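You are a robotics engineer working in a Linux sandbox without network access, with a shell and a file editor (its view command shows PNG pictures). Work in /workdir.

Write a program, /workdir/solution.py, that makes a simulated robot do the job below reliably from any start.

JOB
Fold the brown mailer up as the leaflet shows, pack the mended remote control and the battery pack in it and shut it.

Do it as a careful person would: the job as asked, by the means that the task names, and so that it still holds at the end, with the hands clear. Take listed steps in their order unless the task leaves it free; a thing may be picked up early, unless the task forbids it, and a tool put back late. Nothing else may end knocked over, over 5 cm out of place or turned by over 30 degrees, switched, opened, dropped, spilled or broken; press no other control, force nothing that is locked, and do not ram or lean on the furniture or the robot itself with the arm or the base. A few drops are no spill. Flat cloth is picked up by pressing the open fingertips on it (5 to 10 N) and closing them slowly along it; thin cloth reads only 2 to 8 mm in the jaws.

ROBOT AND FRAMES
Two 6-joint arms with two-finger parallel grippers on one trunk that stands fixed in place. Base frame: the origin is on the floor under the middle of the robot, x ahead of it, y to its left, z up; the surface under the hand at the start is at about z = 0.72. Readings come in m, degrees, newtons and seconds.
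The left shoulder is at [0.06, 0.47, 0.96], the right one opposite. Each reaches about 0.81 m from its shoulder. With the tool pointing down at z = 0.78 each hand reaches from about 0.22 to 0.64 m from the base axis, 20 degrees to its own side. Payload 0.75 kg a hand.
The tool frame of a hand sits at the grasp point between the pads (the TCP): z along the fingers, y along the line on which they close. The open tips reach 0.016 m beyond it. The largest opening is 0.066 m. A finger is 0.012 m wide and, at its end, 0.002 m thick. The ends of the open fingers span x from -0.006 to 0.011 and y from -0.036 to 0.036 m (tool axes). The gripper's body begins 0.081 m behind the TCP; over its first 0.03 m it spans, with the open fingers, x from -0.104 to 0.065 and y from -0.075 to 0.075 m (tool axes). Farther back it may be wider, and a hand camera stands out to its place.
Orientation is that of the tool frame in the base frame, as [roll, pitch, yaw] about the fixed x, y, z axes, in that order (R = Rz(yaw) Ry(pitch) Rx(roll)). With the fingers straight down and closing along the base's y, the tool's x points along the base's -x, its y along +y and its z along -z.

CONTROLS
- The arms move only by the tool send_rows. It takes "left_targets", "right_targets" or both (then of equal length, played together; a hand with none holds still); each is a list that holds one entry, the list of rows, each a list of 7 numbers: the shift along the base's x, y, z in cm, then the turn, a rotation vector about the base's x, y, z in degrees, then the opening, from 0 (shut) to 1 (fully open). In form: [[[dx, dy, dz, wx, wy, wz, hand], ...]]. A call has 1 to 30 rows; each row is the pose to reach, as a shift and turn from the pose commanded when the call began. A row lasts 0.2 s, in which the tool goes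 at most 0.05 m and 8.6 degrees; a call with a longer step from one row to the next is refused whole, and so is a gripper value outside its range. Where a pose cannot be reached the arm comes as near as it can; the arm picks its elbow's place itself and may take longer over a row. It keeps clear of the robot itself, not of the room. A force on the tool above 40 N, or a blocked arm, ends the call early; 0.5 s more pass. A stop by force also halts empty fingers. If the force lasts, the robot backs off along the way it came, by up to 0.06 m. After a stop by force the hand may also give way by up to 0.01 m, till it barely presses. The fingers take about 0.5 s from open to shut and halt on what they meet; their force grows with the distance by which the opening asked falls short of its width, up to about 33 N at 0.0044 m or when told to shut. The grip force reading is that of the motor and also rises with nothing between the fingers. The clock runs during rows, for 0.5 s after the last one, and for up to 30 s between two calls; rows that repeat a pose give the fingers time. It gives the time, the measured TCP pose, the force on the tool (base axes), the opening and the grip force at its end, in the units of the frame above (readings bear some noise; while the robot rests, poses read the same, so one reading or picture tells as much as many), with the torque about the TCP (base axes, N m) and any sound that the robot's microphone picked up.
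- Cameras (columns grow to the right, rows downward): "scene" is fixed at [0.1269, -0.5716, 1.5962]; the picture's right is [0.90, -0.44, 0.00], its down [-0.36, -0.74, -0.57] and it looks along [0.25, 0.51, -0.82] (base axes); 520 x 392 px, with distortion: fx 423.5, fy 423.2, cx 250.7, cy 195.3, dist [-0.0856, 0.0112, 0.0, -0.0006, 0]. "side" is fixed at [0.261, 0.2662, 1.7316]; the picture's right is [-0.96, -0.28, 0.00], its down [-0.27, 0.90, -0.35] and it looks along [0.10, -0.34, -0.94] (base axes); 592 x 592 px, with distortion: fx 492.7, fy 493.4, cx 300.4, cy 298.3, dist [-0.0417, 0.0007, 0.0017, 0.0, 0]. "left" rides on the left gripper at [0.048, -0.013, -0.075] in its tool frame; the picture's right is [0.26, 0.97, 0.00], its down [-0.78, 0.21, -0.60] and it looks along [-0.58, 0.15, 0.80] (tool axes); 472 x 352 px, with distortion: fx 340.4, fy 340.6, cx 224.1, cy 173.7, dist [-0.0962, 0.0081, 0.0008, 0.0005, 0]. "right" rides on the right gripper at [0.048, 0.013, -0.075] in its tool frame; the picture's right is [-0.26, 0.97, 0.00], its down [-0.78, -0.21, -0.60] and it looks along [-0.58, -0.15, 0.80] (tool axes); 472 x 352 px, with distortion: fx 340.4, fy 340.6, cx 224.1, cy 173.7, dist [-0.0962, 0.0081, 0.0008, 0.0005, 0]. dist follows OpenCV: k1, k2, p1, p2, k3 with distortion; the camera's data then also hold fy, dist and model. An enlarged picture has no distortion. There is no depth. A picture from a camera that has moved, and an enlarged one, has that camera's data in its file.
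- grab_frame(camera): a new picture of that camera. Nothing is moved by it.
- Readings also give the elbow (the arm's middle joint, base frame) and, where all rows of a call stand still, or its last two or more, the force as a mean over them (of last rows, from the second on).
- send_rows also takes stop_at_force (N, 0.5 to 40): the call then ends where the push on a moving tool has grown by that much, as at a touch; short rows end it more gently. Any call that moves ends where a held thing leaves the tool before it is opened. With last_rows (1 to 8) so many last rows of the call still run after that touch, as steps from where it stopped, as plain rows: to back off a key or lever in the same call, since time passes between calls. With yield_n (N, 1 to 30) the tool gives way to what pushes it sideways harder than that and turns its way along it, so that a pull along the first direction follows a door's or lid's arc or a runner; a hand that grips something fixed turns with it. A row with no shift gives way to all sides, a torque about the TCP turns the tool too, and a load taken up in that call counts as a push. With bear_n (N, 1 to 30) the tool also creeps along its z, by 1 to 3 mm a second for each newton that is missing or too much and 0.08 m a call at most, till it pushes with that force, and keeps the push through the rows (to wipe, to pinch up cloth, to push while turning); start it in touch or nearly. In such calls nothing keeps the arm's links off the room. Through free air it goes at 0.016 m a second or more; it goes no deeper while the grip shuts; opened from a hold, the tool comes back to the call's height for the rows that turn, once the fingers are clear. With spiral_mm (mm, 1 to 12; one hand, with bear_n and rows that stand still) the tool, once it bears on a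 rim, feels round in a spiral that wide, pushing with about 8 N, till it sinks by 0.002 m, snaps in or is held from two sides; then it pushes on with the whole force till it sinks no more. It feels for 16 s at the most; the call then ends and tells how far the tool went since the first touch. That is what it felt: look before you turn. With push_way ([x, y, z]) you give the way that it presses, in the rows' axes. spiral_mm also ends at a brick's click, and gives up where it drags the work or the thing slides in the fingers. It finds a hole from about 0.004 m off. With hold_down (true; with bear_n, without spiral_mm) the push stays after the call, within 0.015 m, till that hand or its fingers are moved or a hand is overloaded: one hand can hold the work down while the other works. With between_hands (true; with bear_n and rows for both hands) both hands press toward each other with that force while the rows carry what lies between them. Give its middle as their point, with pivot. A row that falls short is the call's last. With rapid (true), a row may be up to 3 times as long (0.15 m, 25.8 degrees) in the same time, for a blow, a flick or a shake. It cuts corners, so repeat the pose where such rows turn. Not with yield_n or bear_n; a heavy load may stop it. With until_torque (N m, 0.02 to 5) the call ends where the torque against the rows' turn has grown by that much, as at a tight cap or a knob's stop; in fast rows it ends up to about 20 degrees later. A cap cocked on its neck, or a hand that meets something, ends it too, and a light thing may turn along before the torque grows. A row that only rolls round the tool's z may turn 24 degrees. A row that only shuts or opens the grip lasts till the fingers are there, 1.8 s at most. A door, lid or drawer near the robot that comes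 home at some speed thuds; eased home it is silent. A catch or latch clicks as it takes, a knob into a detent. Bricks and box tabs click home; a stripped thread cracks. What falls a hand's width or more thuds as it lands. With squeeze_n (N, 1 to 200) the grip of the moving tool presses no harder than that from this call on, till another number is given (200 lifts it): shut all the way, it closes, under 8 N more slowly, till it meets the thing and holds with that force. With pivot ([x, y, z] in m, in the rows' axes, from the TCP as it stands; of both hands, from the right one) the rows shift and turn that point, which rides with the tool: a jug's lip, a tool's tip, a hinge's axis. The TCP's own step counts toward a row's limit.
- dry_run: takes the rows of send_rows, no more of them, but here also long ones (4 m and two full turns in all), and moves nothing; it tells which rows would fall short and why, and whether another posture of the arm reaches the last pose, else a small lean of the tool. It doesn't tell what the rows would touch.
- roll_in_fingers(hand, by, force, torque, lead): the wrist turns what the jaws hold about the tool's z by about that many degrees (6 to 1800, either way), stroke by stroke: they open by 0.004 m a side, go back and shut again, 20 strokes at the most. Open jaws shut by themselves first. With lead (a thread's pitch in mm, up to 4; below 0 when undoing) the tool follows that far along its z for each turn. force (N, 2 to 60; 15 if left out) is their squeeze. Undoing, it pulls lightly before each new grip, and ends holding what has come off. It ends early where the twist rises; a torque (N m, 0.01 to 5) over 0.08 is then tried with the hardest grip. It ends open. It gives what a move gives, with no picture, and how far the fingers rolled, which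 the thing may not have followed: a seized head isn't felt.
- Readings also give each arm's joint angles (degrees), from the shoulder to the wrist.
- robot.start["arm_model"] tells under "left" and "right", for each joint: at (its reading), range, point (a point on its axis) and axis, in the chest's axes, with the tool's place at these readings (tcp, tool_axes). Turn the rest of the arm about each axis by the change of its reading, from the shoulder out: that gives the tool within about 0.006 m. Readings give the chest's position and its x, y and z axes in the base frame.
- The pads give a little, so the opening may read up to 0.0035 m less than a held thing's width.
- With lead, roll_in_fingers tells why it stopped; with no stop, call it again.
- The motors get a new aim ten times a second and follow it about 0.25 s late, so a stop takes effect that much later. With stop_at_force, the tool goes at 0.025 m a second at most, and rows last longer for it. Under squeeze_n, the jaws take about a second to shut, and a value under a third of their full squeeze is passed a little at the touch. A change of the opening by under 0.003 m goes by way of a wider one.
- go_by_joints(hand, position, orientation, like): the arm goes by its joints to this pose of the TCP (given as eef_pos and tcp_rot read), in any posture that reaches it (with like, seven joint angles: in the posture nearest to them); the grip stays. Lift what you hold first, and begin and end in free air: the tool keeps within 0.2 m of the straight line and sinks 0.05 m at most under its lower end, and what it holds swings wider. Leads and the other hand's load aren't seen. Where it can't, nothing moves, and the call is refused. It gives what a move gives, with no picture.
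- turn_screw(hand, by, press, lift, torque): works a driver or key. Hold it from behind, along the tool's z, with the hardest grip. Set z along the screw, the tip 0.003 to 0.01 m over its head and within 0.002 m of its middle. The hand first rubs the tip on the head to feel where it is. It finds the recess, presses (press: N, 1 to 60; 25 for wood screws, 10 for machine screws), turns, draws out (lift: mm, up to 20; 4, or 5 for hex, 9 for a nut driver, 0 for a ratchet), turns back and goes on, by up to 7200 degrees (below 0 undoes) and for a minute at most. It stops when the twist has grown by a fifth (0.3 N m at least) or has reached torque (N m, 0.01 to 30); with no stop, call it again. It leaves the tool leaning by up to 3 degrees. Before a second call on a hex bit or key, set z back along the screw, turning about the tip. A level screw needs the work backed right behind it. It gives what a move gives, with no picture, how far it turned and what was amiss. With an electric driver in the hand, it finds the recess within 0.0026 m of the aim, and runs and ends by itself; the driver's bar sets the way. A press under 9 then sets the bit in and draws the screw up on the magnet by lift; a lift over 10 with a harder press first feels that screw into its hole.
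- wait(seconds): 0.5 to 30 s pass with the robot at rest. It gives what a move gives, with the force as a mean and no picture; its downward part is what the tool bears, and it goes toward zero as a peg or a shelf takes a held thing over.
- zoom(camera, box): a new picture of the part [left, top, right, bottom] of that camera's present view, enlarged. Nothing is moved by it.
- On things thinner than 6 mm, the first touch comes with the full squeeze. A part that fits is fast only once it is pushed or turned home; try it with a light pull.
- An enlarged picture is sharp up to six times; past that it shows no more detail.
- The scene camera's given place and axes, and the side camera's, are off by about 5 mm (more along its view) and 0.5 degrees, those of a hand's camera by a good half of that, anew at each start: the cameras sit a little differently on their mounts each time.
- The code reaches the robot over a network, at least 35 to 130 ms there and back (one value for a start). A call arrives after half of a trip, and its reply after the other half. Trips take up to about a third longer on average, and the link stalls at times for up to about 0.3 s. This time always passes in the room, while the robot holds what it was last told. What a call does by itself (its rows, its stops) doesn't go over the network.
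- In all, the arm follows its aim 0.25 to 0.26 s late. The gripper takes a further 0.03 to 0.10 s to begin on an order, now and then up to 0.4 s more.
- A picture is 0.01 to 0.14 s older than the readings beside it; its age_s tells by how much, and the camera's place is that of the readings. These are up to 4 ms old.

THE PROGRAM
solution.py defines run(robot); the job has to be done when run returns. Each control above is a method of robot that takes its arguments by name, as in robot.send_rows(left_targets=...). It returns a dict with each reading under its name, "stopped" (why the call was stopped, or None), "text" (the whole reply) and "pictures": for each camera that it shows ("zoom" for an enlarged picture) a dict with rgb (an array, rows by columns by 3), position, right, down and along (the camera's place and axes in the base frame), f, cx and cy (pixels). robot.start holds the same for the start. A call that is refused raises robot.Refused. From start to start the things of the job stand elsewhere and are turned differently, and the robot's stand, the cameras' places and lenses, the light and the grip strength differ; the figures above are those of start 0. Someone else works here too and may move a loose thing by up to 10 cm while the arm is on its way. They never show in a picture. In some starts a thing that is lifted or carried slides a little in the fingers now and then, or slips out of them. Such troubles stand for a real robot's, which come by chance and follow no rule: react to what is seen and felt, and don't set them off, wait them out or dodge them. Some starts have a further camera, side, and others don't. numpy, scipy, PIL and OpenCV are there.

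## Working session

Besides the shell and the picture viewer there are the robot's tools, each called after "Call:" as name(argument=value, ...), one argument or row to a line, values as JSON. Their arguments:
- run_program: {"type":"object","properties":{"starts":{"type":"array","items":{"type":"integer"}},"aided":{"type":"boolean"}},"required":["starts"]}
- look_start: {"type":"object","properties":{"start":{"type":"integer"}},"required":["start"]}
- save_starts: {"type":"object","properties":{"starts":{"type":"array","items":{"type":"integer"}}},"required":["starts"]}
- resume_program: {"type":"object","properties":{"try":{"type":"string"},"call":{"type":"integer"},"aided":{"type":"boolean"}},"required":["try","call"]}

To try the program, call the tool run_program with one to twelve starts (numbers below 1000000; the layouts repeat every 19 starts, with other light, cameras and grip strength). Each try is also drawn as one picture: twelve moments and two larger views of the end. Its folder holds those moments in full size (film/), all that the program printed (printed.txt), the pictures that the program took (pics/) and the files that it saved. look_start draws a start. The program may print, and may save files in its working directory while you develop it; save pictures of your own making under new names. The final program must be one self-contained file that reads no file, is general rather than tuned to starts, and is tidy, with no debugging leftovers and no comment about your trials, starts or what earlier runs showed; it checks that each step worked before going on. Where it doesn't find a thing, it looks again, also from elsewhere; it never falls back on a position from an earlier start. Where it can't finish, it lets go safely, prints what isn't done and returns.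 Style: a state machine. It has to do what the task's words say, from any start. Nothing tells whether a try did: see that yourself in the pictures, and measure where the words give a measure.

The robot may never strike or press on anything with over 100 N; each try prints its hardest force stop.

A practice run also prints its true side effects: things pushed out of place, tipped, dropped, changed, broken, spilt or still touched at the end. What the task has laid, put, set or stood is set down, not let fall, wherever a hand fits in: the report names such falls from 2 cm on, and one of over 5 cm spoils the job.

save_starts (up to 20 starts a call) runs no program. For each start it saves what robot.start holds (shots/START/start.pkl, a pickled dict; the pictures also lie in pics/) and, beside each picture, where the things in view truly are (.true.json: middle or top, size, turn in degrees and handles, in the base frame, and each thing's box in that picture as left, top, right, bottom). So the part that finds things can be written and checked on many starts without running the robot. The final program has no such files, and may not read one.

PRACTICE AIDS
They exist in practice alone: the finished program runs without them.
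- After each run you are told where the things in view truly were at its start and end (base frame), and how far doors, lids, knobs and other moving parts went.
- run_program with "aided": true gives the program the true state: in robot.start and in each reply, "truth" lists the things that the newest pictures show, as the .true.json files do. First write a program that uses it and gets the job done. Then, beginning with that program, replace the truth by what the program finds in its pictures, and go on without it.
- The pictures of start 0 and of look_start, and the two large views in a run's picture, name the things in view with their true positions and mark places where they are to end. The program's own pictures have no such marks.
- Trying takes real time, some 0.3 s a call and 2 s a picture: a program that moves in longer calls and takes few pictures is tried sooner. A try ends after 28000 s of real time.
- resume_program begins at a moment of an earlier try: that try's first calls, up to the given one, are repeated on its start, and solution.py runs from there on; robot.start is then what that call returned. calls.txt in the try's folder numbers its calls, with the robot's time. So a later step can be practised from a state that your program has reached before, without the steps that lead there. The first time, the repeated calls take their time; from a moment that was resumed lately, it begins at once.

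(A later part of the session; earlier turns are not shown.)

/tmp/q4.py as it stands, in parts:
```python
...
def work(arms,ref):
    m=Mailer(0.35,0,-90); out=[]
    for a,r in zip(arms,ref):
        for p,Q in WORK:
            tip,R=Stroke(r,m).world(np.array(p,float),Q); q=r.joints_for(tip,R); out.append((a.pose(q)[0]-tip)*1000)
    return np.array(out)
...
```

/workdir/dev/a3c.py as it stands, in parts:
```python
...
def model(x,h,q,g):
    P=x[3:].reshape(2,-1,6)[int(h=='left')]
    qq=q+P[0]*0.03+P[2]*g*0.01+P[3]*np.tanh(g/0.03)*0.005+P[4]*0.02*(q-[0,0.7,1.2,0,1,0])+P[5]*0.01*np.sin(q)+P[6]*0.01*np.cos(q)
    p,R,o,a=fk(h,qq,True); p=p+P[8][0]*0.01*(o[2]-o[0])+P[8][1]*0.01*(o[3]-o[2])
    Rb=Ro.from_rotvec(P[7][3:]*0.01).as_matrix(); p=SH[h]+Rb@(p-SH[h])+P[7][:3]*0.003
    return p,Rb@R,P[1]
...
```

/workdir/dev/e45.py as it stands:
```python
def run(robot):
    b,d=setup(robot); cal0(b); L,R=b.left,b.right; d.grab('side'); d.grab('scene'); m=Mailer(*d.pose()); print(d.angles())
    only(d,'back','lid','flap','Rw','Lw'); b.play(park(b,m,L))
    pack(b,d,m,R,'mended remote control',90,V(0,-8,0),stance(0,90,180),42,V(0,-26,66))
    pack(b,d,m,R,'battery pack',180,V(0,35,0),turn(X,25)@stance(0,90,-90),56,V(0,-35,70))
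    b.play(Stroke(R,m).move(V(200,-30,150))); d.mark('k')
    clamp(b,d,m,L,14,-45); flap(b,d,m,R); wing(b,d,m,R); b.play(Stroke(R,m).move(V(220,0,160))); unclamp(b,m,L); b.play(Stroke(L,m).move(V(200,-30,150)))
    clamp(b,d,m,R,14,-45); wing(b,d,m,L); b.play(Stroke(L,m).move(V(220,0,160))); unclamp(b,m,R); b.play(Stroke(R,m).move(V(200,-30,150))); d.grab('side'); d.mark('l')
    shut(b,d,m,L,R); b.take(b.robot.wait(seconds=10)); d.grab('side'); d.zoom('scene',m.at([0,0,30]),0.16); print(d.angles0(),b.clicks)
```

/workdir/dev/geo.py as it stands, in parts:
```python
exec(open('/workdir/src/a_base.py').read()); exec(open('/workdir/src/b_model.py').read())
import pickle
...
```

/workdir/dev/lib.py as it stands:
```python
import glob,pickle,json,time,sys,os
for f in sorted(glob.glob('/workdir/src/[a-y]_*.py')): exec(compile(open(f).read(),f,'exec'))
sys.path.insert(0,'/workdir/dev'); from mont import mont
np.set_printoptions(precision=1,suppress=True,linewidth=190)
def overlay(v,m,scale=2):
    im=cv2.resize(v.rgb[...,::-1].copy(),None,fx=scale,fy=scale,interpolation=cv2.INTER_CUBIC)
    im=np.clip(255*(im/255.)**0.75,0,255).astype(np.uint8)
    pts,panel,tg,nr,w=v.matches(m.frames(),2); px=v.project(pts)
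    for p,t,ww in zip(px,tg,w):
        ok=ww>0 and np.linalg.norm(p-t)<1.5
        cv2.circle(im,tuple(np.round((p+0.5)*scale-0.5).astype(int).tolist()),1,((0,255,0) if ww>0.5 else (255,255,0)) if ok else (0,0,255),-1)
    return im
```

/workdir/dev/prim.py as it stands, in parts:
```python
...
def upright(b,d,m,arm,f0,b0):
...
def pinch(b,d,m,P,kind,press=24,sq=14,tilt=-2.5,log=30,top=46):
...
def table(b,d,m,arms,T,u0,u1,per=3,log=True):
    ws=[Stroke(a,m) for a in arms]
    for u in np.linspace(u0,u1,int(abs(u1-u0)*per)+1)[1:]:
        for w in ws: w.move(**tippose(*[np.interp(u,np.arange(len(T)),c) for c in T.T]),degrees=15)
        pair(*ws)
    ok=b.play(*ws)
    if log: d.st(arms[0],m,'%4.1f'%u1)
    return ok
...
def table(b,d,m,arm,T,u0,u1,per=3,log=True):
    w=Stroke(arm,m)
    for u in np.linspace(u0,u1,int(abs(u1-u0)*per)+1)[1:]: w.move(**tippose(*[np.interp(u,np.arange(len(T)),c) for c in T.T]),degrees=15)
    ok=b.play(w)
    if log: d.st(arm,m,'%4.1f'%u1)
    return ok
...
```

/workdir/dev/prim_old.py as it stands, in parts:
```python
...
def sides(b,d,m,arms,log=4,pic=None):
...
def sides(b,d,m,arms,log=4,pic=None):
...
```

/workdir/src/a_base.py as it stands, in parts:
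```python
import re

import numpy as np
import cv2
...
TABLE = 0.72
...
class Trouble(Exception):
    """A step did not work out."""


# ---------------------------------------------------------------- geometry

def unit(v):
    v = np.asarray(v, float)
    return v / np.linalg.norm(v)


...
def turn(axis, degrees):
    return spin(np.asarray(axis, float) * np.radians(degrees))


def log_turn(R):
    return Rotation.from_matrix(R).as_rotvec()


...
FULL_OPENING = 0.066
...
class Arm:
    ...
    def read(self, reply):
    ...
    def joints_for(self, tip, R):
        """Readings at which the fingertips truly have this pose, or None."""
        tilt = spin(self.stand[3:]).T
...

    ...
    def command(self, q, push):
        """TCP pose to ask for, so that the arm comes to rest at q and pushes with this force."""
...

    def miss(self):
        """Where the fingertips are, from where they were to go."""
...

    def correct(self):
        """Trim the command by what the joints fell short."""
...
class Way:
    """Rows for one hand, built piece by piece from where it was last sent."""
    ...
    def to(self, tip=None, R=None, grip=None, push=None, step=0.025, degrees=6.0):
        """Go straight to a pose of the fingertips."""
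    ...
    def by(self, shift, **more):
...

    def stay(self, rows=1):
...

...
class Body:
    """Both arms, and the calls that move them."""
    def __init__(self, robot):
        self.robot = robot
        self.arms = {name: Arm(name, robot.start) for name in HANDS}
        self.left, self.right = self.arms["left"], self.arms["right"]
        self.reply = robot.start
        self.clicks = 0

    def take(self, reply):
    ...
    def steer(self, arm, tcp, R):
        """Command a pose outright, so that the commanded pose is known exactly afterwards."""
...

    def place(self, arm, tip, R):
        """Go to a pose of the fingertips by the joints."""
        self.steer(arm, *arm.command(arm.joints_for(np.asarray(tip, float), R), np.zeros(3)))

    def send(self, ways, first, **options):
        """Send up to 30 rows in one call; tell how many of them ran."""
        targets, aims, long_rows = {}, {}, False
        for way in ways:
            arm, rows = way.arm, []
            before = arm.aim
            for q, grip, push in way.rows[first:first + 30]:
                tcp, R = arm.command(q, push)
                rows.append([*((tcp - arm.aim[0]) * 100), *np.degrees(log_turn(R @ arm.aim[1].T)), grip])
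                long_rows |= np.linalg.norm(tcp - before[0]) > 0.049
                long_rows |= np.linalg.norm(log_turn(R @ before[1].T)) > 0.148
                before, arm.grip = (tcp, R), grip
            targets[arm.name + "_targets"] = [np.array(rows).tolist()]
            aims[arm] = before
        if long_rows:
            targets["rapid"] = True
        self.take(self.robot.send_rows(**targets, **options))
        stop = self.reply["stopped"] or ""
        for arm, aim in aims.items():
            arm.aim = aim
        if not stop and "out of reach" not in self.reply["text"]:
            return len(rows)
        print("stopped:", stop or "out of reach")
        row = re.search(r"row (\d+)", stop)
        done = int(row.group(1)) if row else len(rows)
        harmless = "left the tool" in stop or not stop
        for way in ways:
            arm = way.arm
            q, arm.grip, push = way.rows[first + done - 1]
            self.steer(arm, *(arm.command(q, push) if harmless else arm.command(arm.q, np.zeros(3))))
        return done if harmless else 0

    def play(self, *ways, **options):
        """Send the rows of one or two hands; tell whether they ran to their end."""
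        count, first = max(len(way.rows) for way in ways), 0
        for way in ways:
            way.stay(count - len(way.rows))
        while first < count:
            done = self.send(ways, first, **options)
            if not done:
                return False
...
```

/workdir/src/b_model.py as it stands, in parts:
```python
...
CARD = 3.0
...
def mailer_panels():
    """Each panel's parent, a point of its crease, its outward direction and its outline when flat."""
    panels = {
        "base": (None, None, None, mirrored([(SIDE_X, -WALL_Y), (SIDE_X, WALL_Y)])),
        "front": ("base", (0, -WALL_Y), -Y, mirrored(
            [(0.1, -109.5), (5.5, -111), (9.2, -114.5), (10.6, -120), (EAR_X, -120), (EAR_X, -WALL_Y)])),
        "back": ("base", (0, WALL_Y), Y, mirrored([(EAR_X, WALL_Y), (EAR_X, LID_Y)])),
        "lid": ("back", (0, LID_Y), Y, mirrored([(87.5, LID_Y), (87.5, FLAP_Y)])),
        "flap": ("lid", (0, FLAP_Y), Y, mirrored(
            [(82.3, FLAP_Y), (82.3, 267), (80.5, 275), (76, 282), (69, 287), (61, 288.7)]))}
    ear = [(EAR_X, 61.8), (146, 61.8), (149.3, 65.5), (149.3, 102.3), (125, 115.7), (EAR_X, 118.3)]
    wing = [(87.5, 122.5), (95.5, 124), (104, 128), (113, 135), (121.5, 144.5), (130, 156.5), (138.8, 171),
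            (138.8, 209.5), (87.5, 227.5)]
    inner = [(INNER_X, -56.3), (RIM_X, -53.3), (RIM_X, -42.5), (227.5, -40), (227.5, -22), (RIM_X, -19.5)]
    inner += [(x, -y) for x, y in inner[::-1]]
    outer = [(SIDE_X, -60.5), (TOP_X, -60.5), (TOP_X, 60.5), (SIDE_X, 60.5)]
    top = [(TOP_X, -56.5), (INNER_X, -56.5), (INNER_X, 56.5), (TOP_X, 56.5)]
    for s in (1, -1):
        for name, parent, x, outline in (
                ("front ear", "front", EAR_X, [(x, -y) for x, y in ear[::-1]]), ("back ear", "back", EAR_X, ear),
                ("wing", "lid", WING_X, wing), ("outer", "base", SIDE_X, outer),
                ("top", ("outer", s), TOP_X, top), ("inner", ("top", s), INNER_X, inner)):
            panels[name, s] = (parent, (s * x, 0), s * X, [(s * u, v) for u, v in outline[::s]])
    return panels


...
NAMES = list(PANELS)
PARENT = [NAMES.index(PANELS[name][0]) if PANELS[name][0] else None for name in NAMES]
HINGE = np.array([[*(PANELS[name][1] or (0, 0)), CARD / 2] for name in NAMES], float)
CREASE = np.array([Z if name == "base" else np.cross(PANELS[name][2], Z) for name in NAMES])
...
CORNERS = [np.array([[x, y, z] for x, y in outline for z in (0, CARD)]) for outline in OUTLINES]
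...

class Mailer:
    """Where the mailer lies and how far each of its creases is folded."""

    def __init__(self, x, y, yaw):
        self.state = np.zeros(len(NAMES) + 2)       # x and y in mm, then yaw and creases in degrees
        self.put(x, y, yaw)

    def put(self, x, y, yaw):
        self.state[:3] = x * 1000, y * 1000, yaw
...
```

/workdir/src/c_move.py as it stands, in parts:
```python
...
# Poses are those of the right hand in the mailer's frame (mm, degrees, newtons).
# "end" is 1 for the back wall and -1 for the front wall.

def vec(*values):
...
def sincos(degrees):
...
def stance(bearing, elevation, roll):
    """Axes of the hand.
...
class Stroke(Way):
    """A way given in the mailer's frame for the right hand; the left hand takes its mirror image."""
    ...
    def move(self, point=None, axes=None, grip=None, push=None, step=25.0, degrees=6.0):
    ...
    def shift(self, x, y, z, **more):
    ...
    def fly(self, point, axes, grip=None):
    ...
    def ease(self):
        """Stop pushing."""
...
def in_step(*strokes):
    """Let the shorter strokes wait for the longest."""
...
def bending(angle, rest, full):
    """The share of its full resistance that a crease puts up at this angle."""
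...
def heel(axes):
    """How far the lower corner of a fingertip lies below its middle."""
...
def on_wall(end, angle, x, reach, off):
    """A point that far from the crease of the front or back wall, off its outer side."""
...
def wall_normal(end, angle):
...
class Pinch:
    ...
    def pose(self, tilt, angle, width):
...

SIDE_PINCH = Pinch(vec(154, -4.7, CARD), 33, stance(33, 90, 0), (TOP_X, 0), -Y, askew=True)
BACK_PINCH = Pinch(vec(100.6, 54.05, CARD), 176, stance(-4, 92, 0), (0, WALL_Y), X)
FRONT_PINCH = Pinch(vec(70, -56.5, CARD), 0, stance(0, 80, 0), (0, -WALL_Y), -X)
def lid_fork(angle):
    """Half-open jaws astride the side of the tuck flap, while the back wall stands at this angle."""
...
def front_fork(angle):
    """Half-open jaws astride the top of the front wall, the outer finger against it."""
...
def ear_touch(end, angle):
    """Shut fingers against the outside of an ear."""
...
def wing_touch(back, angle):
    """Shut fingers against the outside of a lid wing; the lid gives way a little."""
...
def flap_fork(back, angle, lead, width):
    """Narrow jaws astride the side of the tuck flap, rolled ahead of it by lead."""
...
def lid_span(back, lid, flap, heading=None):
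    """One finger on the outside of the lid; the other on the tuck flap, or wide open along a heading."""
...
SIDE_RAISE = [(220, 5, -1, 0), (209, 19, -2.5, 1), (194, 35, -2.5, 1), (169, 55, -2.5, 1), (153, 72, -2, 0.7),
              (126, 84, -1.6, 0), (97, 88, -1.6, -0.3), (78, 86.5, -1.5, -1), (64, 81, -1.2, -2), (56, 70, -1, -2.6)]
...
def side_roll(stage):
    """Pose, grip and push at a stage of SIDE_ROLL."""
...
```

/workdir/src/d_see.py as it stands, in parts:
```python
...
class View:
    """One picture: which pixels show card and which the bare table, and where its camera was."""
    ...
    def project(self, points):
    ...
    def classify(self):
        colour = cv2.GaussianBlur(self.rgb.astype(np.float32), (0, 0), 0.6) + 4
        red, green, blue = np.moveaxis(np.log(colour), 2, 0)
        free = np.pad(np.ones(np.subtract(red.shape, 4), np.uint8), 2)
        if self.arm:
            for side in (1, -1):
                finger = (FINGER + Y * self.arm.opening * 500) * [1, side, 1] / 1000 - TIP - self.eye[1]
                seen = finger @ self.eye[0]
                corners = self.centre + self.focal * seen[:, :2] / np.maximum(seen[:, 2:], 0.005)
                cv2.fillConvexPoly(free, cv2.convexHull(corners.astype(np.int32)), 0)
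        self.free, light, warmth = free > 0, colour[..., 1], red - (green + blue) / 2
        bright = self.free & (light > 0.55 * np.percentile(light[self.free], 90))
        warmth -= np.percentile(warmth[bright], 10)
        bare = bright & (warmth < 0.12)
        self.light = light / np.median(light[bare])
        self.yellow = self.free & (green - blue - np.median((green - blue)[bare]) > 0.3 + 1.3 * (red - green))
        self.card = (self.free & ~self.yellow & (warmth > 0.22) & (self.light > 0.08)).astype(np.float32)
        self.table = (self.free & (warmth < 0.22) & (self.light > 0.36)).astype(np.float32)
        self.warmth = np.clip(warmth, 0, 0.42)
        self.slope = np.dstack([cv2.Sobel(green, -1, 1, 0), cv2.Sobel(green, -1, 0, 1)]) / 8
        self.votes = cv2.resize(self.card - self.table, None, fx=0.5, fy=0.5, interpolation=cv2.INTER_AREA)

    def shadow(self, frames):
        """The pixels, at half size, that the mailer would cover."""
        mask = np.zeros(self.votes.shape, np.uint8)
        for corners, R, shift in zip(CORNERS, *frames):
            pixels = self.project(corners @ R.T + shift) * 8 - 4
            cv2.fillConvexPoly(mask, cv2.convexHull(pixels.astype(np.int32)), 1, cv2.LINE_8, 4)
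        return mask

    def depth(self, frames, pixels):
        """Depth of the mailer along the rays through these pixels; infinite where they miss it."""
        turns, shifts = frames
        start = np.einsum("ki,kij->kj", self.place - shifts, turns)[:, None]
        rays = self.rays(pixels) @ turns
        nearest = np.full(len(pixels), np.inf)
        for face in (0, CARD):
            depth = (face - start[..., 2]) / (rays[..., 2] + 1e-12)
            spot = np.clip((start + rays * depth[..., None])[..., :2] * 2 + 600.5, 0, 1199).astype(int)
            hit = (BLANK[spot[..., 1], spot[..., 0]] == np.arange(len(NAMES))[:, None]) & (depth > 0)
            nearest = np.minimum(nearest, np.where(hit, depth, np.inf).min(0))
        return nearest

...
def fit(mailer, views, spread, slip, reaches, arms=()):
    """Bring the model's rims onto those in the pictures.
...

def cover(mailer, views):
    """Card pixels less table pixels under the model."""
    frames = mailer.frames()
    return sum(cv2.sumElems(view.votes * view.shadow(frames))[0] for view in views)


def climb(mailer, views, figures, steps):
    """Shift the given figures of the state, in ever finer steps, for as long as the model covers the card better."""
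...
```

```bash
cd /workdir && sed -i 's/33, stance(33, 90, 0), (TOP_X, 0)/33, stance(33, 90, 180), (TOP_X, 0)/' src/c_move.py && python3 - <<'E'
s=open('src/b_model.py').read()
s=s[:s.index('class Mailer:')]+'''class Place:
    """A place and a turn on the table."""

    def __init__(self, x, y, yaw):
        self.state = np.array([x, y, yaw], float)       # mm and degrees

    @property
    def origin(self):
        return np.array([self.state[0] / 1000, self.state[1] / 1000, TABLE])

    @property
    def axes(self):
        return turn(Z, self.state[2])

    def within(self, point):
        return (np.asarray(point, float) - self.origin) @ self.axes * 1000


class Mailer(Place):
    """Where the mailer lies; its state goes on with the angles of the creases."""

    def __init__(self, x, y, yaw):
        super().__init__(x, y, yaw)
        self.state = np.r_[self.state, np.zeros(len(NAMES) - 1)]

    def __getitem__(self, crease):
        return self.state[figure(crease)]

    def __setitem__(self, crease, degrees):
        self.state[figure(crease)] = degrees

    def frames(self):
        """For each panel, the turn and the shift (mm) that take it from the flat blank to where it is."""
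        turns, shifts = [self.axes], [self.origin * 1000]
        for k in range(1, len(NAMES)):
            bend, R = turn(CREASE[k], self.state[k + 2]), turns[PARENT[k]]
            turns.append(R @ bend)
            shifts.append(shifts[PARENT[k]] + R @ (HINGE[k] - bend @ HINGE[k]))
        return np.array(turns), np.array(shifts)

    def cover(self, views):
        """Card pixels less table pixels under the model."""
        solids = [corners @ R.T + shift for corners, R, shift in zip(CORNERS, *self.frames())]
        return sum(view.poll(view.votes["card"], solids) for view in views)


def figure(crease):
    """Where a crease's angle stands in the mailer's state."""
    return NAMES.index(crease) + 2


class Item(Place):
    """A block-shaped thing to pack; its x runs along its length."""

    def __init__(self, name, colour, size):
        super().__init__(0, 0, 0)
        self.name, self.colour, self.size = name, colour, size

    def solid(self, margin=0):
        length, width, height = self.size
        corners = [(x * (length / 2 + margin), y * (width / 2 + margin), z)
                   for x in (-1, 1) for y in (-1, 1) for z in (1, height - 1)]
        return [corners @ self.axes.T + self.origin * 1000]

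    def cover(self, views):
        """Pixels of its colour within its outline, and of another just outside."""
        return sum(2 * view.poll(view.votes[self.colour], self.solid())
                   - view.poll(view.votes[self.colour], self.solid(8)) for view in views)
'''
open('src/b_model.py','w').write(s)

s=open('src/d_see.py').read()
a=s.index('        self.yellow = '); b=s.index('    def depth(')
s=s[:a]+'''        yellow = self.free & (green - blue - np.median((green - blue)[bare]) > 0.3 + 1.3 * (red - green))
        dark = self.free & (warmth < 0.22) & (self.light < 0.36)
        self.card = (self.free & ~yellow & (warmth > 0.22) & (self.light > 0.08)).astype(np.float32)
        self.table = (self.free & (warmth < 0.22) & ~dark).astype(np.float32)
        self.warmth = np.clip(warmth, 0, 0.42)
        self.slope = np.dstack([cv2.Sobel(green, -1, 1, 0), cv2.Sobel(green, -1, 0, 1)]) / 8
        self.votes = {"card": self.card - self.table}
        for name, mask in (("yellow", yellow), ("dark", dark)):
            closed = cv2.morphologyEx(mask.astype(np.float32), cv2.MORPH_CLOSE, np.ones((5, 5)))
            self.votes[name] = (2 * closed - 1) * self.free

    def poll(self, votes, solids):
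        """Sum of the votes that these convex solids cover."""
        mask = np.zeros(votes.shape, np.uint8)
        for corners in solids:
            cv2.fillConvexPoly(mask, cv2.convexHull((self.project(corners) * 16).astype(np.int32)), 1, cv2.LINE_8, 4)
        return cv2.mean(votes, mask)[0] * cv2.countNonZero(mask)

'''+s[b:]
s=s[:s.index('def cover(mailer')]+'''def climb(thing, views, figures, steps):
    """Shift the given figures of the state, in ever finer steps, for as long as the model covers the thing better."""
    best = thing.cover(views)
    for step in steps:
        better = True
        while better:
            better = False
            for k in figures:
                for change in (step, -step) if k < 2 else (step / 2, -step / 2):
                    thing.state[k] += change
                    score = thing.cover(views)
                    if score > best + 1:
                        best, better = score, True
                        break
                    thing.state[k] -= change
    return best


def search(thing, views, places, yaws):
    """Find a thing near the best of these places and turns."""
    tried = []
    for place in places:
        for yaw in yaws:
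            thing.state[:3] = *place, yaw
            tried.append((thing.cover(views), *place, yaw))
    results = []
    for _, *thing.state[:3] in sorted(tried, reverse=True)[:8]:
        results.append((climb(thing, views, (0, 1, 2), (16, 8, 4, 2, 1)), *thing.state[:3]))
    thing.state[:3] = max(results)[1:]


def grid(xs, ys):
    return [(x, y) for x in xs for y in ys]


def measure(mailer, views, creases):
    """Update the mailer's state from pictures; the named creases may stand at any angle."""
    climb(mailer, views, (0, 1, 2), (8, 4, 2))
    spread = np.r_[10, 10, 3, [3] * (len(NAMES) - 1)]
    fit(mailer, views, spread, (0.6, 0.0015), (5, 3, 2, 2))
    return True


def spot(item, views):
    """Find an item in pictures; tell whether it is clearly there."""
    view = views[0]
    count, _, sizes, middles = cv2.connectedComponentsWithStats((view.votes[item.colour] > 0).astype(np.uint8))
    rays = view.rays(middles[1:][sizes[1:, cv2.CC_STAT_AREA] > 60])
    places = view.place + rays * ((TABLE * 1000 + item.size[2] - view.place[2]) / rays[:, 2:])
    places = [place[:2] for place, ray in zip(places, rays) if ray[2] < 0 and 180 < place[0] < 650]
    if not places:
        return False
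    search(item, views, places, range(0, 180, 15))
    return item.cover(views) > 0.9 * sum(view.poll(np.ones_like(view.card), item.solid()) for view in views) > 0
'''
open('src/d_see.py','w').write(s)

s=open('src/a_base.py').read()
s=s[:s.index('    def send(self')]+'''    def send(self, ways, first, **options):
        """Send up to 30 rows in one call; tell how many of them ran."""
        targets, aims, long_rows = {}, {}, False
        for way in ways:
            arm, rows = way.arm, []
            before = arm.aim
            for q, grip, push in way.rows[first:first + 30]:
                tcp, R = arm.command(q, push)
                rows.append([*((tcp - arm.aim[0]) * 100), *np.degrees(log_turn(R @ arm.aim[1].T)), grip])
                long_rows |= np.linalg.norm(tcp - before[0]) > 0.049
                long_rows |= np.linalg.norm(log_turn(R @ before[1].T)) > 0.148
                before, arm.grip = (tcp, R), grip
            targets[arm.name + "_targets"] = [np.array(rows).tolist()]
            aims[arm] = before
        if long_rows:
            targets["rapid"] = True
        self.take(self.robot.send_rows(**targets, **options))
        for arm, aim in aims.items():
            arm.aim = aim
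        stop = self.reply["stopped"] or ""
        if not stop and "out of reach" not in self.reply["text"]:
            return len(rows)
        row = re.search(r"row (\\d+)", stop)
        done = int(row.group(1)) if row else len(rows)
        for way in ways:
            way.arm.goal, way.arm.grip, way.arm.push = way.rows[first + done - 1]
        self.resume(aims, stop)
        return done

    def resume(self, moving, stop):
        """After a call that was cut short the robot commands both hands to where they are: take them up from there."""
        harmless = "left the tool" in stop or not stop
        idle = [arm for arm in self.arms.values() if stop and arm not in moving]
        for arm in idle:
            arm.aim, arm.lost = (arm.tcp, arm.axes), True
        if idle and harmless:
            self.play(Way(idle[0]).stay())
        for arm in moving:
            self.steer(arm, *(arm.command(arm.goal, arm.push) if harmless else arm.command(arm.q, np.zeros(3))))
        if not harmless:
            raise Trouble(stop)
        if stop and self.carrying:
            raise Slip(stop)

    def play(self, *ways, **options):
        """Send the rows of one or two hands."""
        count, first = max(len(way.rows) for way in ways), 0
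        for way in ways:
            way.stay(count - len(way.rows))
        while first < count:
            first += self.send(ways, first, **options)

    def settle(self, *arms, within=0.001, tries=3):
        """Bring hands that stand in free air closely to where they were sent."""
        for _ in range(tries):
            off = [arm for arm in arms if np.linalg.norm(arm.miss()) > within]
            if not off:
                return
            for arm in off:
                arm.correct()
            self.play(*[Way(arm).stay() for arm in off])

    def go(self, *ways, within=0.001):
        """Play rows that end in free air, and settle there."""
        for way in ways:
            way.arm.trim *= 0.5
        self.play(*ways)
        self.settle(*[way.arm for way in ways], within=within)

    def wait(self, seconds):
        self.take(self.robot.wait(seconds=seconds))
'''
s=s.replace('''    """A step did not work out."""
''','''    """A step did not work out."""


class Slip(Trouble):
    """What a hand carried has left it."""
''').replace("        self.clicks = 0\n","        self.clicks, self.carrying = 0, False\n")
s=s.replace('''    def place(self, arm, tip, R):
        """Go to a pose of the fingertips by the joints."""
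        self.steer(arm, *arm.command(arm.joints_for(np.asarray(tip, float), R), np.zeros(3)))
''','''    def regain(self, arm):
        """Make sure of the commanded pose of a hand that stands in free air."""
        if arm.lost or np.linalg.norm(arm.miss()) > 0.008:
            arm.trim[:] = 0
            self.steer(arm, *arm.command(arm.goal, np.zeros(3)))
''')
s=s.replace('import re\n','import re\nfrom collections import Counter\n')
open('src/a_base.py','w').write(s)
E
cat > src/e_hands.py <<'E'


# ---------------------------------------------------------------- what the hands do

BENCH = Place(350, 0, -90)
LOOKOUT = vec(240, -20, 290), stance(0, 88, 0)
SURVEY = [((210, -90, 140), (50, 100, 90)), ((250, 90, 150), (-10, 20, -135)), ((140, -110, 220), (50, 20, 135)),
          ((230, -100, 220), (-20, 30, 90)), ((210, 20, 130), (30, 30, 45)), ((160, 80, 120), (-10, 110, -90)),
          ((130, -100, 220), (-40, 60, -90))]


class Hands:
    """The moves that fold the mailer. Each leaves the hands free and notes the angles that it should have made."""

    def __init__(self, robot):
        self.robot, self.body = robot, Body(robot)
        self.left, self.right = self.arms = self.body.left, self.body.right
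        self.play, self.go = self.body.play, self.body.go
        self.mailer = Mailer(*BENCH.state)

    def way(self, arm):
        return Stroke(arm, self.mailer)

    def other(self, arm):
        return self.left if arm is self.right else self.right

    def picture(self, arm=None):
        """A new picture from a hand's camera, or from the scene camera."""
        camera = arm.name if arm else "scene"
        reply = self.robot.grab_frame(camera=camera)
        self.body.take(reply)
        return View(reply["pictures"][camera], arm)

    def stand_back(self, *arms):
        self.play(*[Stroke(arm, BENCH).fly(*LOOKOUT, 1).stay(2) for arm in arms])
        for arm in arms:
            self.body.regain(arm)

    def look(self, *creases, arm=None):
        """See where the mailer is and how it is folded; the named creases may have changed much."""
        arms = [arm] if arm else self.arms
        self.stand_back(*arms)
        views = [self.picture(arm) for arm in arms]
        if measure(self.mailer, views, creases):
            return
        views.append(self.picture())
        search(self.mailer, views, grid(range(250, 501, 40), range(-160, 161, 40)), range(-150, -20, 20))
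        if not measure(self.mailer, views, NAMES[1:]):
            raise Trouble("the mailer is not seen clearly")

    def survey(self):
        """Find the flat blank, and calibrate both arms by pictures of it from many sides."""
        self.stand_back(*self.arms)
        scene = self.picture()
        search(self.mailer, [scene], grid(range(240, 441, 50), range(-150, 301, 50)), range(-180, 180, 20))
        views = [self.picture(arm) for arm in self.arms]
        for point, angles in SURVEY:
            self.play(*[Stroke(arm, BENCH).fly(vec(*point), stance(*angles)).stay(2) for arm in self.arms])
            views += [self.picture(arm) for arm in self.arms]
        spread = np.r_[15, 15, 2, [0.01] * (len(NAMES) - 1)]
        fit(self.mailer, views, spread, (0.3, 0.001), (45, 35, 25, 15, 8, 4, 2, 2), self.arms)
        return views

    def hold(self, arm, point, axes, press, grip=0, meanwhile=()):
        """Press the mailer down with the fingertips."""
        point = point + heel(axes) + CARD * Z
        self.go(self.way(arm).fly(point + 80 * Z, axes, grip).move(point + 8 * Z), *meanwhile, within=0.003)
        self.play(self.way(arm).move(point, step=4).move(push=-press * Z))

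    def hold_side(self, arm, meanwhile=()):
        self.hold(arm, vec(154, 0, 0), stance(0, 46, 0), 18, 1, meanwhile)

    def lifting(self, arm):
        return self.way(arm).ease().shift(0, 0, 6).shift(20, 0, 80)

    def clamp(self, arm, x, press):
        """Hold the tray by its front wall."""
        point = on_wall(-1, self.mailer["front"] + 2, x, 46, 0)
        self.go(self.way(arm).fly(point + vec(45, 0, 70), stance(0, 58, 0), 0.45).move(point))
        self.play(self.way(arm).move(grip=0).stay(2).move(push=-press * Z), squeeze_n=200)

    def unclamp(self, arm):
        self.play(self.way(arm).ease().shift(0, 0, 1, grip=0.5).stay(2).shift(25, 0, 60).shift(70, 0, 20))

    def slide(self, goal):
        """Drag the mailer to a place and turn, with a fingertip on each side wall."""
        way = goal - self.mailer.state[:3]
        sledge = Place(*self.mailer.state[:3] + Z * way[2] / 2)
        point, axes = vec(128, 10, 4.5), stance(4, 60, 0)
        self.go(*[Stroke(arm, sledge).fly(point + 50 * Z, axes, 0).move(point + 8 * Z) for arm in self.arms],
                within=0.002)
        strokes = [Stroke(arm, sledge).move(point, step=4).move(push=-7 * Z).stay(2) for arm in self.arms]
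        count = int(max(np.linalg.norm(way[:2]) / 10, abs(way[2]) / 3)) + 1
        for _ in range(count):
            sledge.state += way / count
            for stroke in strokes:
                stroke.move(point, axes, push=2.8 * unit(point - stroke.point) - 7 * Z)
            in_step(*strokes)
        self.play(*[stroke.stay(2).ease().shift(0, 0, 5).shift(40, 0, 60) for stroke in strokes])
        self.mailer.state[:3] = goal

    def nip(self, arm, pinch, tilt, press=24, meanwhile=()):
        """Set a pinch on the card and close it; tell the width that it holds."""
        point, axes = pinch.pose(tilt, 0, 66)
        self.go(self.way(arm).fly(point + 40 * Z, axes, 1).move(point + 7 * Z), *meanwhile, within=0.0007)
        self.play(self.way(arm).move(point, step=4).move(push=-press * Z))
        self.play(self.way(arm).move(*pinch.pose(tilt, 0, 62), 60 / 66).stay()
                  .move(*pinch.pose(tilt, 0, 60), 45 / 66).stay(2), squeeze_n=14)
        return arm.opening * 1000

    def unnip(self, arm, pinch, tilt, angle, width):
        point, axes = pinch.pose(tilt, angle, width)
        across = axes[:, 1] * np.sign(axes[:, 1] @ pinch.across)
        stroke = self.way(arm).move(point - across * (33 - arm.opening * 500), axes, 1, -4 * Z).stay().ease()
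        stroke.shift(*(10 * Z - 3 * pinch.across)).shift(*(50 * Z - 10 * pinch.across - 10 * X * pinch.askew))
        self.play(stroke, squeeze_n=200)

    def pinch_up(self, arm, pinch, tilt, top, squeezes):
        """Break a crease of the flat card, so that a finger fits under the panel beyond it."""
        width = self.nip(arm, pinch, tilt)
        if width < 54:
            return self.unnip(arm, pinch, tilt, 0, width)
        for angles, squeeze in zip(((1.5, 3.5, 6, 9, 14, 20, 26), np.linspace(32, top, 4)), squeezes):
            stroke = self.way(arm)
            for angle in angles:
                stroke.move(*pinch.pose(tilt, angle, width), degrees=8)
            self.play(stroke, squeeze_n=squeeze)
        self.unnip(arm, pinch, tilt, top, width)

    def raise_back(self, tilt):
        """The left hand lifts the back a little; the right slips astride the flap and swings lid and back wall up."""
        left, right = self.arms
        point, axes, grip = lid_fork(5.5)
        ready = self.way(right).fly(point + vec(45, 0, 50), axes, grip).move(point + 34 * X)
        width = self.nip(left, BACK_PINCH, tilt, 22, [ready])
        lift = self.way(left)
        for angle in (2, 5, 8, 11):
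            lift.move(*BACK_PINCH.pose(tilt, angle, width))
        under = self.way(right).stay(5).move(point, step=17)
        self.play(lift, under.move(*lid_fork(9), degrees=10).move(*lid_fork(13), degrees=10), squeeze_n=13)
        self.unnip(left, BACK_PINCH, tilt, 11, width)
        self.hold(left, vec(-25, -20, -3), stance(10, 48, -90), 17)
        stroke = self.way(right)
        for angle in range(16, 107, 6):
            stroke.move(*lid_fork(angle), 1.5 * bending(angle, -10, 95) * wall_normal(1, angle), degrees=12)
        for angle in (94, 82, 72, 62, 54, 46):
            stroke.move(*lid_fork(angle), 1.2 * bending(angle, 46, 106) * wall_normal(1, angle), degrees=15)
        self.play(stroke.shift(50, 0, 0, grip=0.6).shift(40, -10, 10))
        self.play(self.lifting(left).shift(130, 0, 20))
        self.mailer["back"], self.mailer["lid"] = 45, 4

    def fold_front(self):
        """Fold the front wall far over and keep it there a while, so that it springs back to upright."""
        left, right = self.arms
        start = max(10, self.mailer["front"])

        def bend(stroke, angles, rest, full):
            for angle in angles:
                s, c = sincos(angle)
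                stroke.move(*front_fork(angle), 5.5 * bending(angle, rest, full) * wall_normal(-1, angle)
                            + 3 * max(0, c) * vec(0, c, -s))
            return stroke

        point, axes, grip = front_fork(start)
        point = np.maximum(point - 6 * Y, vec(-np.inf, -np.inf, 8))
        holder = stance(15, 58, 30)
        self.hold(left, vec(22, 0 if start < 40 else 28, 0), holder, 16, 0,
                  [self.way(right).fly(point + vec(60, 0, 60), axes, grip)])
        self.go(self.way(right).move(point), within=0.0015)
        stroke = self.way(right).move(*front_fork(start), 3 * Y)
        if start < 40:
            bend(stroke, np.linspace(start + 5, 100, 12), start, 45)
            self.play(bend(stroke, (85, 70, 55), 48, 100).move(front_fork(48)[0] - 4 * Y, push=0 * Z))
            aside = vec(18, 28, 5.5)
            self.play(self.way(left).ease().shift(0, 0, 8).move(aside + 8 * Z).stay()
                      .move(aside, step=4).move(push=-15 * Z))
            stroke, start = self.way(right), 48
        self.play(bend(stroke, np.linspace(start, 150, 13), start, 100).move(push=vec(0, 2.9, -9.6)).stay(2))
        self.body.wait(9)
        stroke = bend(self.way(right), np.linspace(144, 90, 6), 88, 150)
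        self.play(stroke.shift(0, -10, 0, push=0 * Z).shift(20, 0, 50).shift(80, 0, 30))
        self.play(self.lifting(left).move(vec(156, 0, 120)))
        self.mailer["front"] = 86

    def fold_back(self):
        """The right hand swings the lid far over; the left presses the back wall down for a while."""
        left, right = self.arms
        start = self.mailer["back"] + 0.6 * self.mailer["lid"]
        point, axes, _ = lid_fork(start)
        point = point - 4 * wall_normal(1, start)
        self.hold_side(left, [self.way(right).fly(vec(220, 100, 190), axes, 0.6)])
        self.go(self.way(right).move(point + 45 * X), within=0.0015)
        swing = self.way(right).move(point, step=15)
        for angle in np.linspace(start + 8, 140, 13):
            swing.move(*lid_fork(angle), 1.55 * bending(angle, start, 95) * wall_normal(1, angle), degrees=15)
        self.play(swing)
        self.play(self.way(left).ease().shift(0, 0, 6).shift(30, 20, 60, grip=0).move(vec(150, 75, 90), stance(28, 50, 0))
                  .move(on_wall(1, 128, 25, 48, 30)).move(on_wall(1, 128, 25, 48, 10)))
        press, swing = self.way(left), self.way(right)
        for angle in np.linspace(130, 152, 5):
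            press.move(on_wall(1, angle, 25, 48, 5.5), push=2.1 * (wall_normal(1, angle) - 2 * Z))
            swing.move(*lid_fork(min(angle + 6, 151)), 0 * Z, degrees=15)
            in_step(press, swing)
        self.play(press.move(push=vec(0, -0.5, -11)).stay(2), swing)
        self.body.wait(9)
        press = self.way(left).move(on_wall(1, 148, 25, 48, 6), push=-5 * Z).move(on_wall(1, 140, 25, 48, 12), push=0 * Z)
        self.play(press.move(on_wall(1, 130, 25, 48, 40)).move(vec(120, 110, 110)).shift(60, -10, 30),
                  self.way(right).stay().move(*lid_fork(146)).move(*lid_fork(140)))
        swing = self.way(right)
        for angle in np.linspace(132, 90, 6):
            swing.move(*lid_fork(angle), 1.3 * bending(angle, 88, 150) * wall_normal(1, angle), degrees=15)
        self.play(swing.shift(50, 0, 0, grip=0.8).shift(70, 0, 0))
        self.mailer["back"], self.mailer["lid"] = 86, 6

    def overbend(self, arm, touch, normal, start, top, force):
        """Push a flap far round with shut fingers, keep it there, and let it come back to a right angle."""
        stroke = self.way(arm)
        for angle in np.linspace(start, top, int((top - start) / 9) + 2):
            stroke.move(*touch(angle), force * bending(angle, start, start) * normal(angle), degrees=15)
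        self.play(stroke)
        self.body.wait(7)
        stroke = self.way(arm)
        for angle in np.linspace(top - 12, 76, 6):
            stroke.move(*touch(angle), force * bending(angle, 86, top) * normal(angle), degrees=15)
        self.play(stroke.shift(35, 0, 15))

    def fold_ear(self, arm, end):
        ear = ("back ear" if end > 0 else "front ear", -arm.side)
        start = np.clip(self.mailer[ear] - 6, -20, 68)
        point, axes, _ = ear_touch(end, start - 10)
        self.go(self.way(arm).fly(point + vec(50, 5 * end, 45), axes, 0).move(point + vec(25, 0, 4)).move(point),
                within=0.002)
        self.overbend(arm, lambda angle: ear_touch(end, angle),
                      lambda angle: vec(*sincos(angle), 0) * [-1, -end, 0], start, 142, 2.1)
        self.mailer[ear] = 86

    def right_front(self, arm):
        """Push the front wall just past upright, so that it rests nearer to it."""
        def astride(angle, width):
            s, c = sincos(angle)
            return on_wall(-1, angle, 25, 49, 1.5) + Y * (width / 2 - max(0, 12 * c / s)), stance(0, 58, 0), width / 66

        start = min(self.mailer["front"], 84)
        point, axes, grip = astride(start - 8, 44)
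        self.go(self.way(arm).fly(point + vec(30, 0, 70), axes, grip).move(point), within=0.002)
        stroke = self.way(arm)
        for angle in np.linspace(start, 95, 6):
            stroke.move(*astride(angle, 30), 2 * Y)
        self.play(stroke.stay(12).move(*astride(75, 36), 0 * Z).shift(25, 0, 60).move(vec(170, -10, 110)))
        self.mailer["front"] = 85

    def right_back(self, arm):
        """Push the back wall just past upright."""
        start = min(self.mailer["back"], 84)
        point, behind = on_wall(1, start - 6, 78, 42, 8), vec(200, 110, 75)
        self.go(self.way(arm).fly(behind, stance(26, 30, -80), 0).move(point + vec(50, 22, 15)).move(point),
                within=0.002)
        stroke = self.way(arm)
        for angle in np.linspace(start, 96, 4):
            stroke.move(on_wall(1, angle, 78, 42, 6), push=-2 * Y)
        self.play(stroke.stay(12).move(point, push=0 * Z).move(point + vec(50, 22, 15)).move(behind))
        self.mailer["back"] = 85

    def raise_side(self, arm):
        """Push a side wall up and over from beneath its rim."""
        x, z = SIDE_RAISE[0][:2]
        self.go(self.way(arm).fly(vec(x + 24, -6, z + 50), stance(-6, 52, 0), 0).move(vec(x + 14, -6, z + 1)))
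        stroke = self.way(arm)
        for x, z, push_x, push_z in SIDE_RAISE:
            stroke.move(vec(x, -6, z), push=vec(push_x, 0, push_z), step=10)
        self.play(stroke)
        self.body.wait(4)
        self.play(self.way(arm).move(vec(72, -6, 88), push=0 * Z).move(vec(110, -6, 96)).move(vec(175, -6, 100)))
        self.mailer["outer", -arm.side] = self.mailer["top", -arm.side] = 50

    def roll_side(self, arm):
        """Roll the inner wall over the ears and down between the jaws, and press its tabs home."""
        point, axes, *_ = side_roll(0)
        self.go(self.way(arm).fly(point + 40 * X, axes, 1))
        for first in (0, 5):
            stroke = self.way(arm)
            for stage in np.linspace(first, first + 5, 21):
                stroke.move(*side_roll(stage), step=14)
            self.play(stroke)
        self.play(self.way(arm).shift(0, 0, -0.5, grip=0).stay(3))
        self.play(self.way(arm).shift(0, 0, -1, push=-9 * Z).stay(4), squeeze_n=7)
        self.play(self.way(arm).shift(-4, 0, 2, grip=0.33, push=0 * Z).stay().shift(-4, 0, 55, grip=0.5).shift(50, 0, 30),
                  squeeze_n=200)
        for crease, angle in (("outer", 90), ("top", 81), ("inner", 98)):
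            self.mailer[crease, -arm.side] = angle

    def fold_flap(self, arm):
        """Take the tuck flap between the fingers and roll it over."""
        back, start = self.mailer["back"] + 0.65 * self.mailer["lid"], self.mailer["flap"]
        point, axes, grip = flap_fork(back, start, 0, 44)
        self.go(self.way(arm).fly(point + 90 * X, axes, grip).move(point))
        stroke = self.way(arm).move(*flap_fork(back, start, 8, 10)).move(*flap_fork(back, start, 24, 10), degrees=8)
        for angle in np.linspace(start + 8, 112, 14):
            stroke.move(*flap_fork(back, angle, 26, 10), degrees=9)
        self.play(stroke)
        stroke = self.way(arm)
        for angle in np.linspace(102, 62, 5):
            stroke.move(*flap_fork(back, angle, 20, 10), degrees=12)
        self.play(stroke.move(*flap_fork(back, 56, 0, 30), degrees=12).shift(70, 0, 0).shift(50, -10, 0))
        self.mailer["flap"] = 56

    def fold_wing(self, arm):
        wing = ("wing", -arm.side)
        back, start = self.mailer["back"] + 0.5 * self.mailer["lid"], np.clip(self.mailer[wing] - 15, -40, 62)
        point, axes, _ = wing_touch(back, start - 7)
        self.go(self.way(arm).fly(point + vec(65, 12, 10), axes, 0).move(point), within=0.002)
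        self.overbend(arm, lambda angle: wing_touch(back, angle), lambda angle: -vec(*sincos(angle), 0), start, 145, 3)
        self.play(self.way(arm).move(vec(210, 0, 160)))
        self.mailer[wing] = 86

    def shut_lid(self):
        """Bring the lid down with one finger while the other curls the flap in behind the front wall."""
        left, right = self.arms
        back, start = self.mailer["back"], min(self.mailer["lid"], 20) - 8
        point, axes, grip = lid_span(back, start, 50)
        self.hold(left, vec(95, 0, 62), stance(0, 50, 0), 15, 1, [self.way(right).fly(point + vec(130, 12, 10), axes, grip)])
        self.go(self.way(right).move(point), within=0.0015)

        def push(lid, share=1.0):
            return share * (3 * wall_normal(1, back + lid) - 1.5 * Z)

        stroke = self.way(right)
        for lid in np.linspace(start + 8, 70, 22):
            flap = np.interp(lid, [0, 15, 45, 56], [56, 62, 104, 113])
            stroke.move(*lid_span(back, lid, flap), push(lid), degrees=8)
        self.play(stroke)
        stroke = self.way(right).move(*lid_span(back, 72, 0, 212), push(72))
        for lid in np.linspace(75, 90, 4):
            stroke.move(*lid_span(back, lid, 0, 205), push(lid, 1 + (lid - 72) / 12))
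        self.play(stroke.stay(2).move(push=-12 * Z).stay(2))
        self.body.wait(8)
        self.play(self.way(right).ease().shift(10, -8, 25).shift(80, 0, 60))
        self.play(self.lifting(left))
        for crease in ("back", "lid", "flap", ("wing", 1), ("wing", -1)):
            self.mailer[crease] = 90

    def let_go(self):
        """Loosen both hands and draw them back the way the fingers point."""
        for arm in self.arms:
            way = Way(arm).to(push=np.zeros(3)).by(0.001 * Z, grip=min(1, arm.opening / FULL_OPENING + 0.25)).stay(2)
            if way.tip[2] < TABLE + 0.27:
                way.by(-0.06 * way.R[:, 2]).by(vec(0, 0.04 * arm.side, 0.04))
            self.play(way, squeeze_n=200)
E
cat > src/f_job.py <<'E'


# ---------------------------------------------------------------- the job

FLAT_PLACE, WORK_PLACE = vec(315, 0, -90), vec(385, 0, -90)
PINCH_TILTS = (-2.5, -3.2, -2.0)
EARS = [(name, side) for side in (1, -1) for name in ("back ear", "front ear")]
VANTAGES = [(370, -340), (460, -230), (400, -450), (300, -240)]

# Each item, its turn on the table as the hand likes it, the hand's axes on it, its width in the jaws,
# its place in the tray, and where it is lowered from.
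PACKING = [
    (Item("remote control", "dark", (128, 42, 16)), 0, stance(0, 83, 180), 42, vec(0, -6, 0), vec(0, -26, 66)),
    (Item("battery pack", "yellow", (56, 34, 16)), 90, turn(X, 25) @ stance(0, 90, -90), 56,
     vec(0, 35, 0), vec(0, -35, 70))]


class Job(Hands):
    """A state machine: each state does one thing, looks at the result and names the next state."""

    def __init__(self, robot):
        super().__init__(robot)
        self.attempts = Counter()
        self.unpacked = list(PACKING)

    def attempt(self, what, limit=4):
        """Count an attempt and tell its number, from 0; give up after the limit."""
        self.attempts[what] += 1
        if self.attempts[what] > limit:
            raise GiveUp("could not " + what)
        return self.attempts[what] - 1

    def tilt(self, what):
        return PINCH_TILTS[self.attempt(what, 6) % len(PINCH_TILTS)]

    def off(self, place, distance, degrees):
        away = self.mailer.state[:3] - place
        return np.linalg.norm(away[:2]) > distance or abs(away[2]) > degrees

    def bring_to(self, place, distance=14, degrees=4):
        while self.off(place, distance, degrees):
            self.attempt("slide the mailer into place", 10)
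            self.slide(place)
            self.look()

    def begin(self):
        self.attempt("find the flat mailer", 3)
        self.survey()
        self.look()
        return "side creases"

    def side_creases(self):
        self.bring_to(FLAT_PLACE, 8, 3)
        arms = [arm for arm in (self.right, self.left) if self.mailer["top", -arm.side] < 9]
        if not arms:
            return "lid up"
        self.pinch_up(arms[0], SIDE_PINCH, self.tilt("lift the %s side" % arms[0].name), 50, (13, 12))
        self.mailer["top", -arms[0].side] = 12
        self.look(("top", -arms[0].side))
        return "side creases"

    def lid_up(self):
        if self.mailer["back"] > 28:
            return "front wall"
        self.bring_to(FLAT_PLACE, 8, 3)
        self.raise_back(self.tilt("lift the lid off the table"))
        self.look("back", "lid")
        return "lid up"

    def front_wall(self):
        if self.mailer["front"] > 78:
            return "back wall"
        self.bring_to(WORK_PLACE, 10, 3)
        if self.mailer["front"] < 8.5:
            self.pinch_up(self.right, FRONT_PINCH, self.tilt("lift the front wall"), 46, (10, 8))
            self.mailer["front"] = 13
        else:
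            self.attempt("fold the front wall up")
            self.fold_front()
        self.look("front", ("front ear", 1), ("front ear", -1))
        return "front wall"

    def back_wall(self):
        if self.mailer["back"] > 78:
            return "ears"
        self.bring_to(WORK_PLACE)
        self.attempt("fold the back wall up")
        self.fold_back()
        self.look("back", "lid", ("back ear", 1), ("back ear", -1))
        return "back wall"

    def ears(self):
        self.bring_to(WORK_PLACE, 22, 6)
        for arm in (self.right, self.left):
            ends = [end for end, name in ((1, "back ear"), (-1, "front ear")) if self.mailer[name, -arm.side] < 76]
            if ends:
                self.attempt("fold the %s ears in" % arm.name)
                self.hold_side(self.other(arm))
                for end in ends:
                    self.fold_ear(arm, end)
                self.play(self.lifting(self.other(arm)))
                self.look("front", "back", ("back ear", -arm.side), ("front ear", -arm.side))
                return "ears"
        return "walls upright"

    def walls_upright(self):
        leaning = [wall for wall in ("front", "back") if self.mailer[wall] < 84]
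        if not leaning or self.attempt("set the walls upright", 99) >= 2:
            return "side walls"
        self.hold_side(self.right)
        if "front" in leaning:
            self.right_front(self.left)
        if "back" in leaning:
            self.right_back(self.left)
        self.play(self.lifting(self.right))
        self.look("front", "back")
        return "walls upright"

    def side_walls(self):
        for arm in (self.right, self.left):
            creases = [(name, -arm.side) for name in ("outer", "top", "inner")]
            if sum(self.mailer[crease] for crease in creases) < 255:
                self.attempt("lock the %s side wall" % arm.name)
                self.clamp(self.other(arm), 45, 10)
                if self.mailer[creases[0]] < 30:
                    self.raise_side(arm)
                    self.look(*creases, arm=arm)
                if self.mailer[creases[0]] >= 30:
                    self.roll_side(arm)
                self.unclamp(self.other(arm))
                self.look(*creases)
                return "side walls"
        return "pack"

    def find(self, item):
        """Look for an item from above, from one place after another."""
        for place in VANTAGES:
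            self.play(Stroke(self.right, Place(*place, 180)).fly(vec(20, 0, 250), stance(0, 58, 180), 1).stay(2))
            if spot(item, [self.picture(self.right)]):
                return
        raise Trouble("the %s is not seen" % item.name)

    def pack(self):
        if not self.unpacked:
            return "lid flaps"
        (item, yaw, axes, width, goal, above), arm = self.unpacked[0], self.right
        self.attempt("pack the " + item.name, 6)
        self.find(item)
        point = 4 * Z + heel(axes)
        for _ in range(3):
            item.state[2] = yaw + (item.state[2] - yaw + 90) % 180 - 90
            before = item.origin
            self.play(Stroke(arm, item).fly(point + 100 * Z + 35 * unit(axes[:, 0] * [1, 1, 0]), axes, 1).stay(2))
            if not spot(item, [self.picture(arm)]):
                return "pack"
            if np.linalg.norm(item.origin - before) < 0.015:
                break
        item.state[2] = yaw + (item.state[2] - yaw + 90) % 180 - 90
        self.go(Stroke(arm, item).move(point + 28 * Z, axes))
        self.play(Stroke(arm, item).move(point, step=8).stay())
        self.play(Stroke(arm, item).move(grip=0).stay(2), squeeze_n=20)
        if abs(arm.opening * 1000 - width + 1) > 4:
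            self.play(Stroke(arm, item).shift(0, 0, 1, grip=1).stay(2).shift(0, 0, 100), squeeze_n=200)
            return "pack"
        self.body.carrying = True
        self.play(Stroke(arm, item).move(point + 38 * Z, step=12))
        point = point + goal + 3.5 * Z
        self.go(self.way(arm).fly(vec(240, -10, 48), axes).move(vec(190, -30, 105)).move(point + above + vec(0, -8, 22))
                .move(point + above))
        self.play(self.way(arm).move(point + 0.15 * above, step=10).move(point, step=3).move(push=-2 * Z))
        self.body.carrying = False
        self.play(self.way(arm).shift(0, 0, 0.5, grip=min(1, (width + 6) / 66), push=0 * Z).stay(2)
                  .move(point + above, step=12).shift(0, -15, 30).move(vec(170, -40, 150)), squeeze_n=200)
        self.unpacked.pop(0)
        self.look()
        return "pack"

    def lid_flaps(self):
        for arm in (self.right, self.left):
            wing, flap = ("wing", -arm.side), arm is self.right and self.mailer["flap"] < 40
            if flap or self.mailer[wing] < 80:
                self.attempt("fold the lid's flaps with the %s hand" % arm.name)
                self.clamp(self.other(arm), -45, 14)
                if flap:
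                    self.fold_flap(arm)
                if self.mailer[wing] < 80:
                    self.fold_wing(arm)
                self.unclamp(self.other(arm))
                self.look(wing, "flap")
                return "lid flaps"
        return "shut"

    def shut(self):
        if self.mailer["lid"] > 84:
            return None
        self.attempt("shut the lid")
        self.shut_lid()
        self.look("lid", "flap", ("wing", 1), ("wing", -1))
        return "shut"

    def recover(self):
        self.attempt("go on after mishaps", 8)
        self.body.carrying = False
        self.let_go()
        self.look(*NAMES[1:])

    def run(self, state="begin"):
        upset = False
        try:
            while state:
                try:
                    if upset:
                        self.recover()
                    upset = False
                    state = getattr(self, state.replace(" ", "_"))()
                except (Trouble, self.robot.Refused) as trouble:
                    print("%s: %s" % (state, trouble))
                    upset = True
            print("The mailer is folded, packed and shut.")
        except GiveUp as reason:
            print("Not done: %s; the steps from '%s' on are left." % (reason, state))
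E
cat > src/z_run.py <<'E'


def run(robot):
    Job(robot).run()
E
python3 - <<'E'
s=open('/workdir/src/a_base.py').read()
s=s.replace('''class Slip(Trouble):''','''class GiveUp(Exception):
    """A step has failed too often."""


class Slip(Trouble):''')
open('/workdir/src/a_base.py','w').write(s)
E
```

```text
(no output)
```

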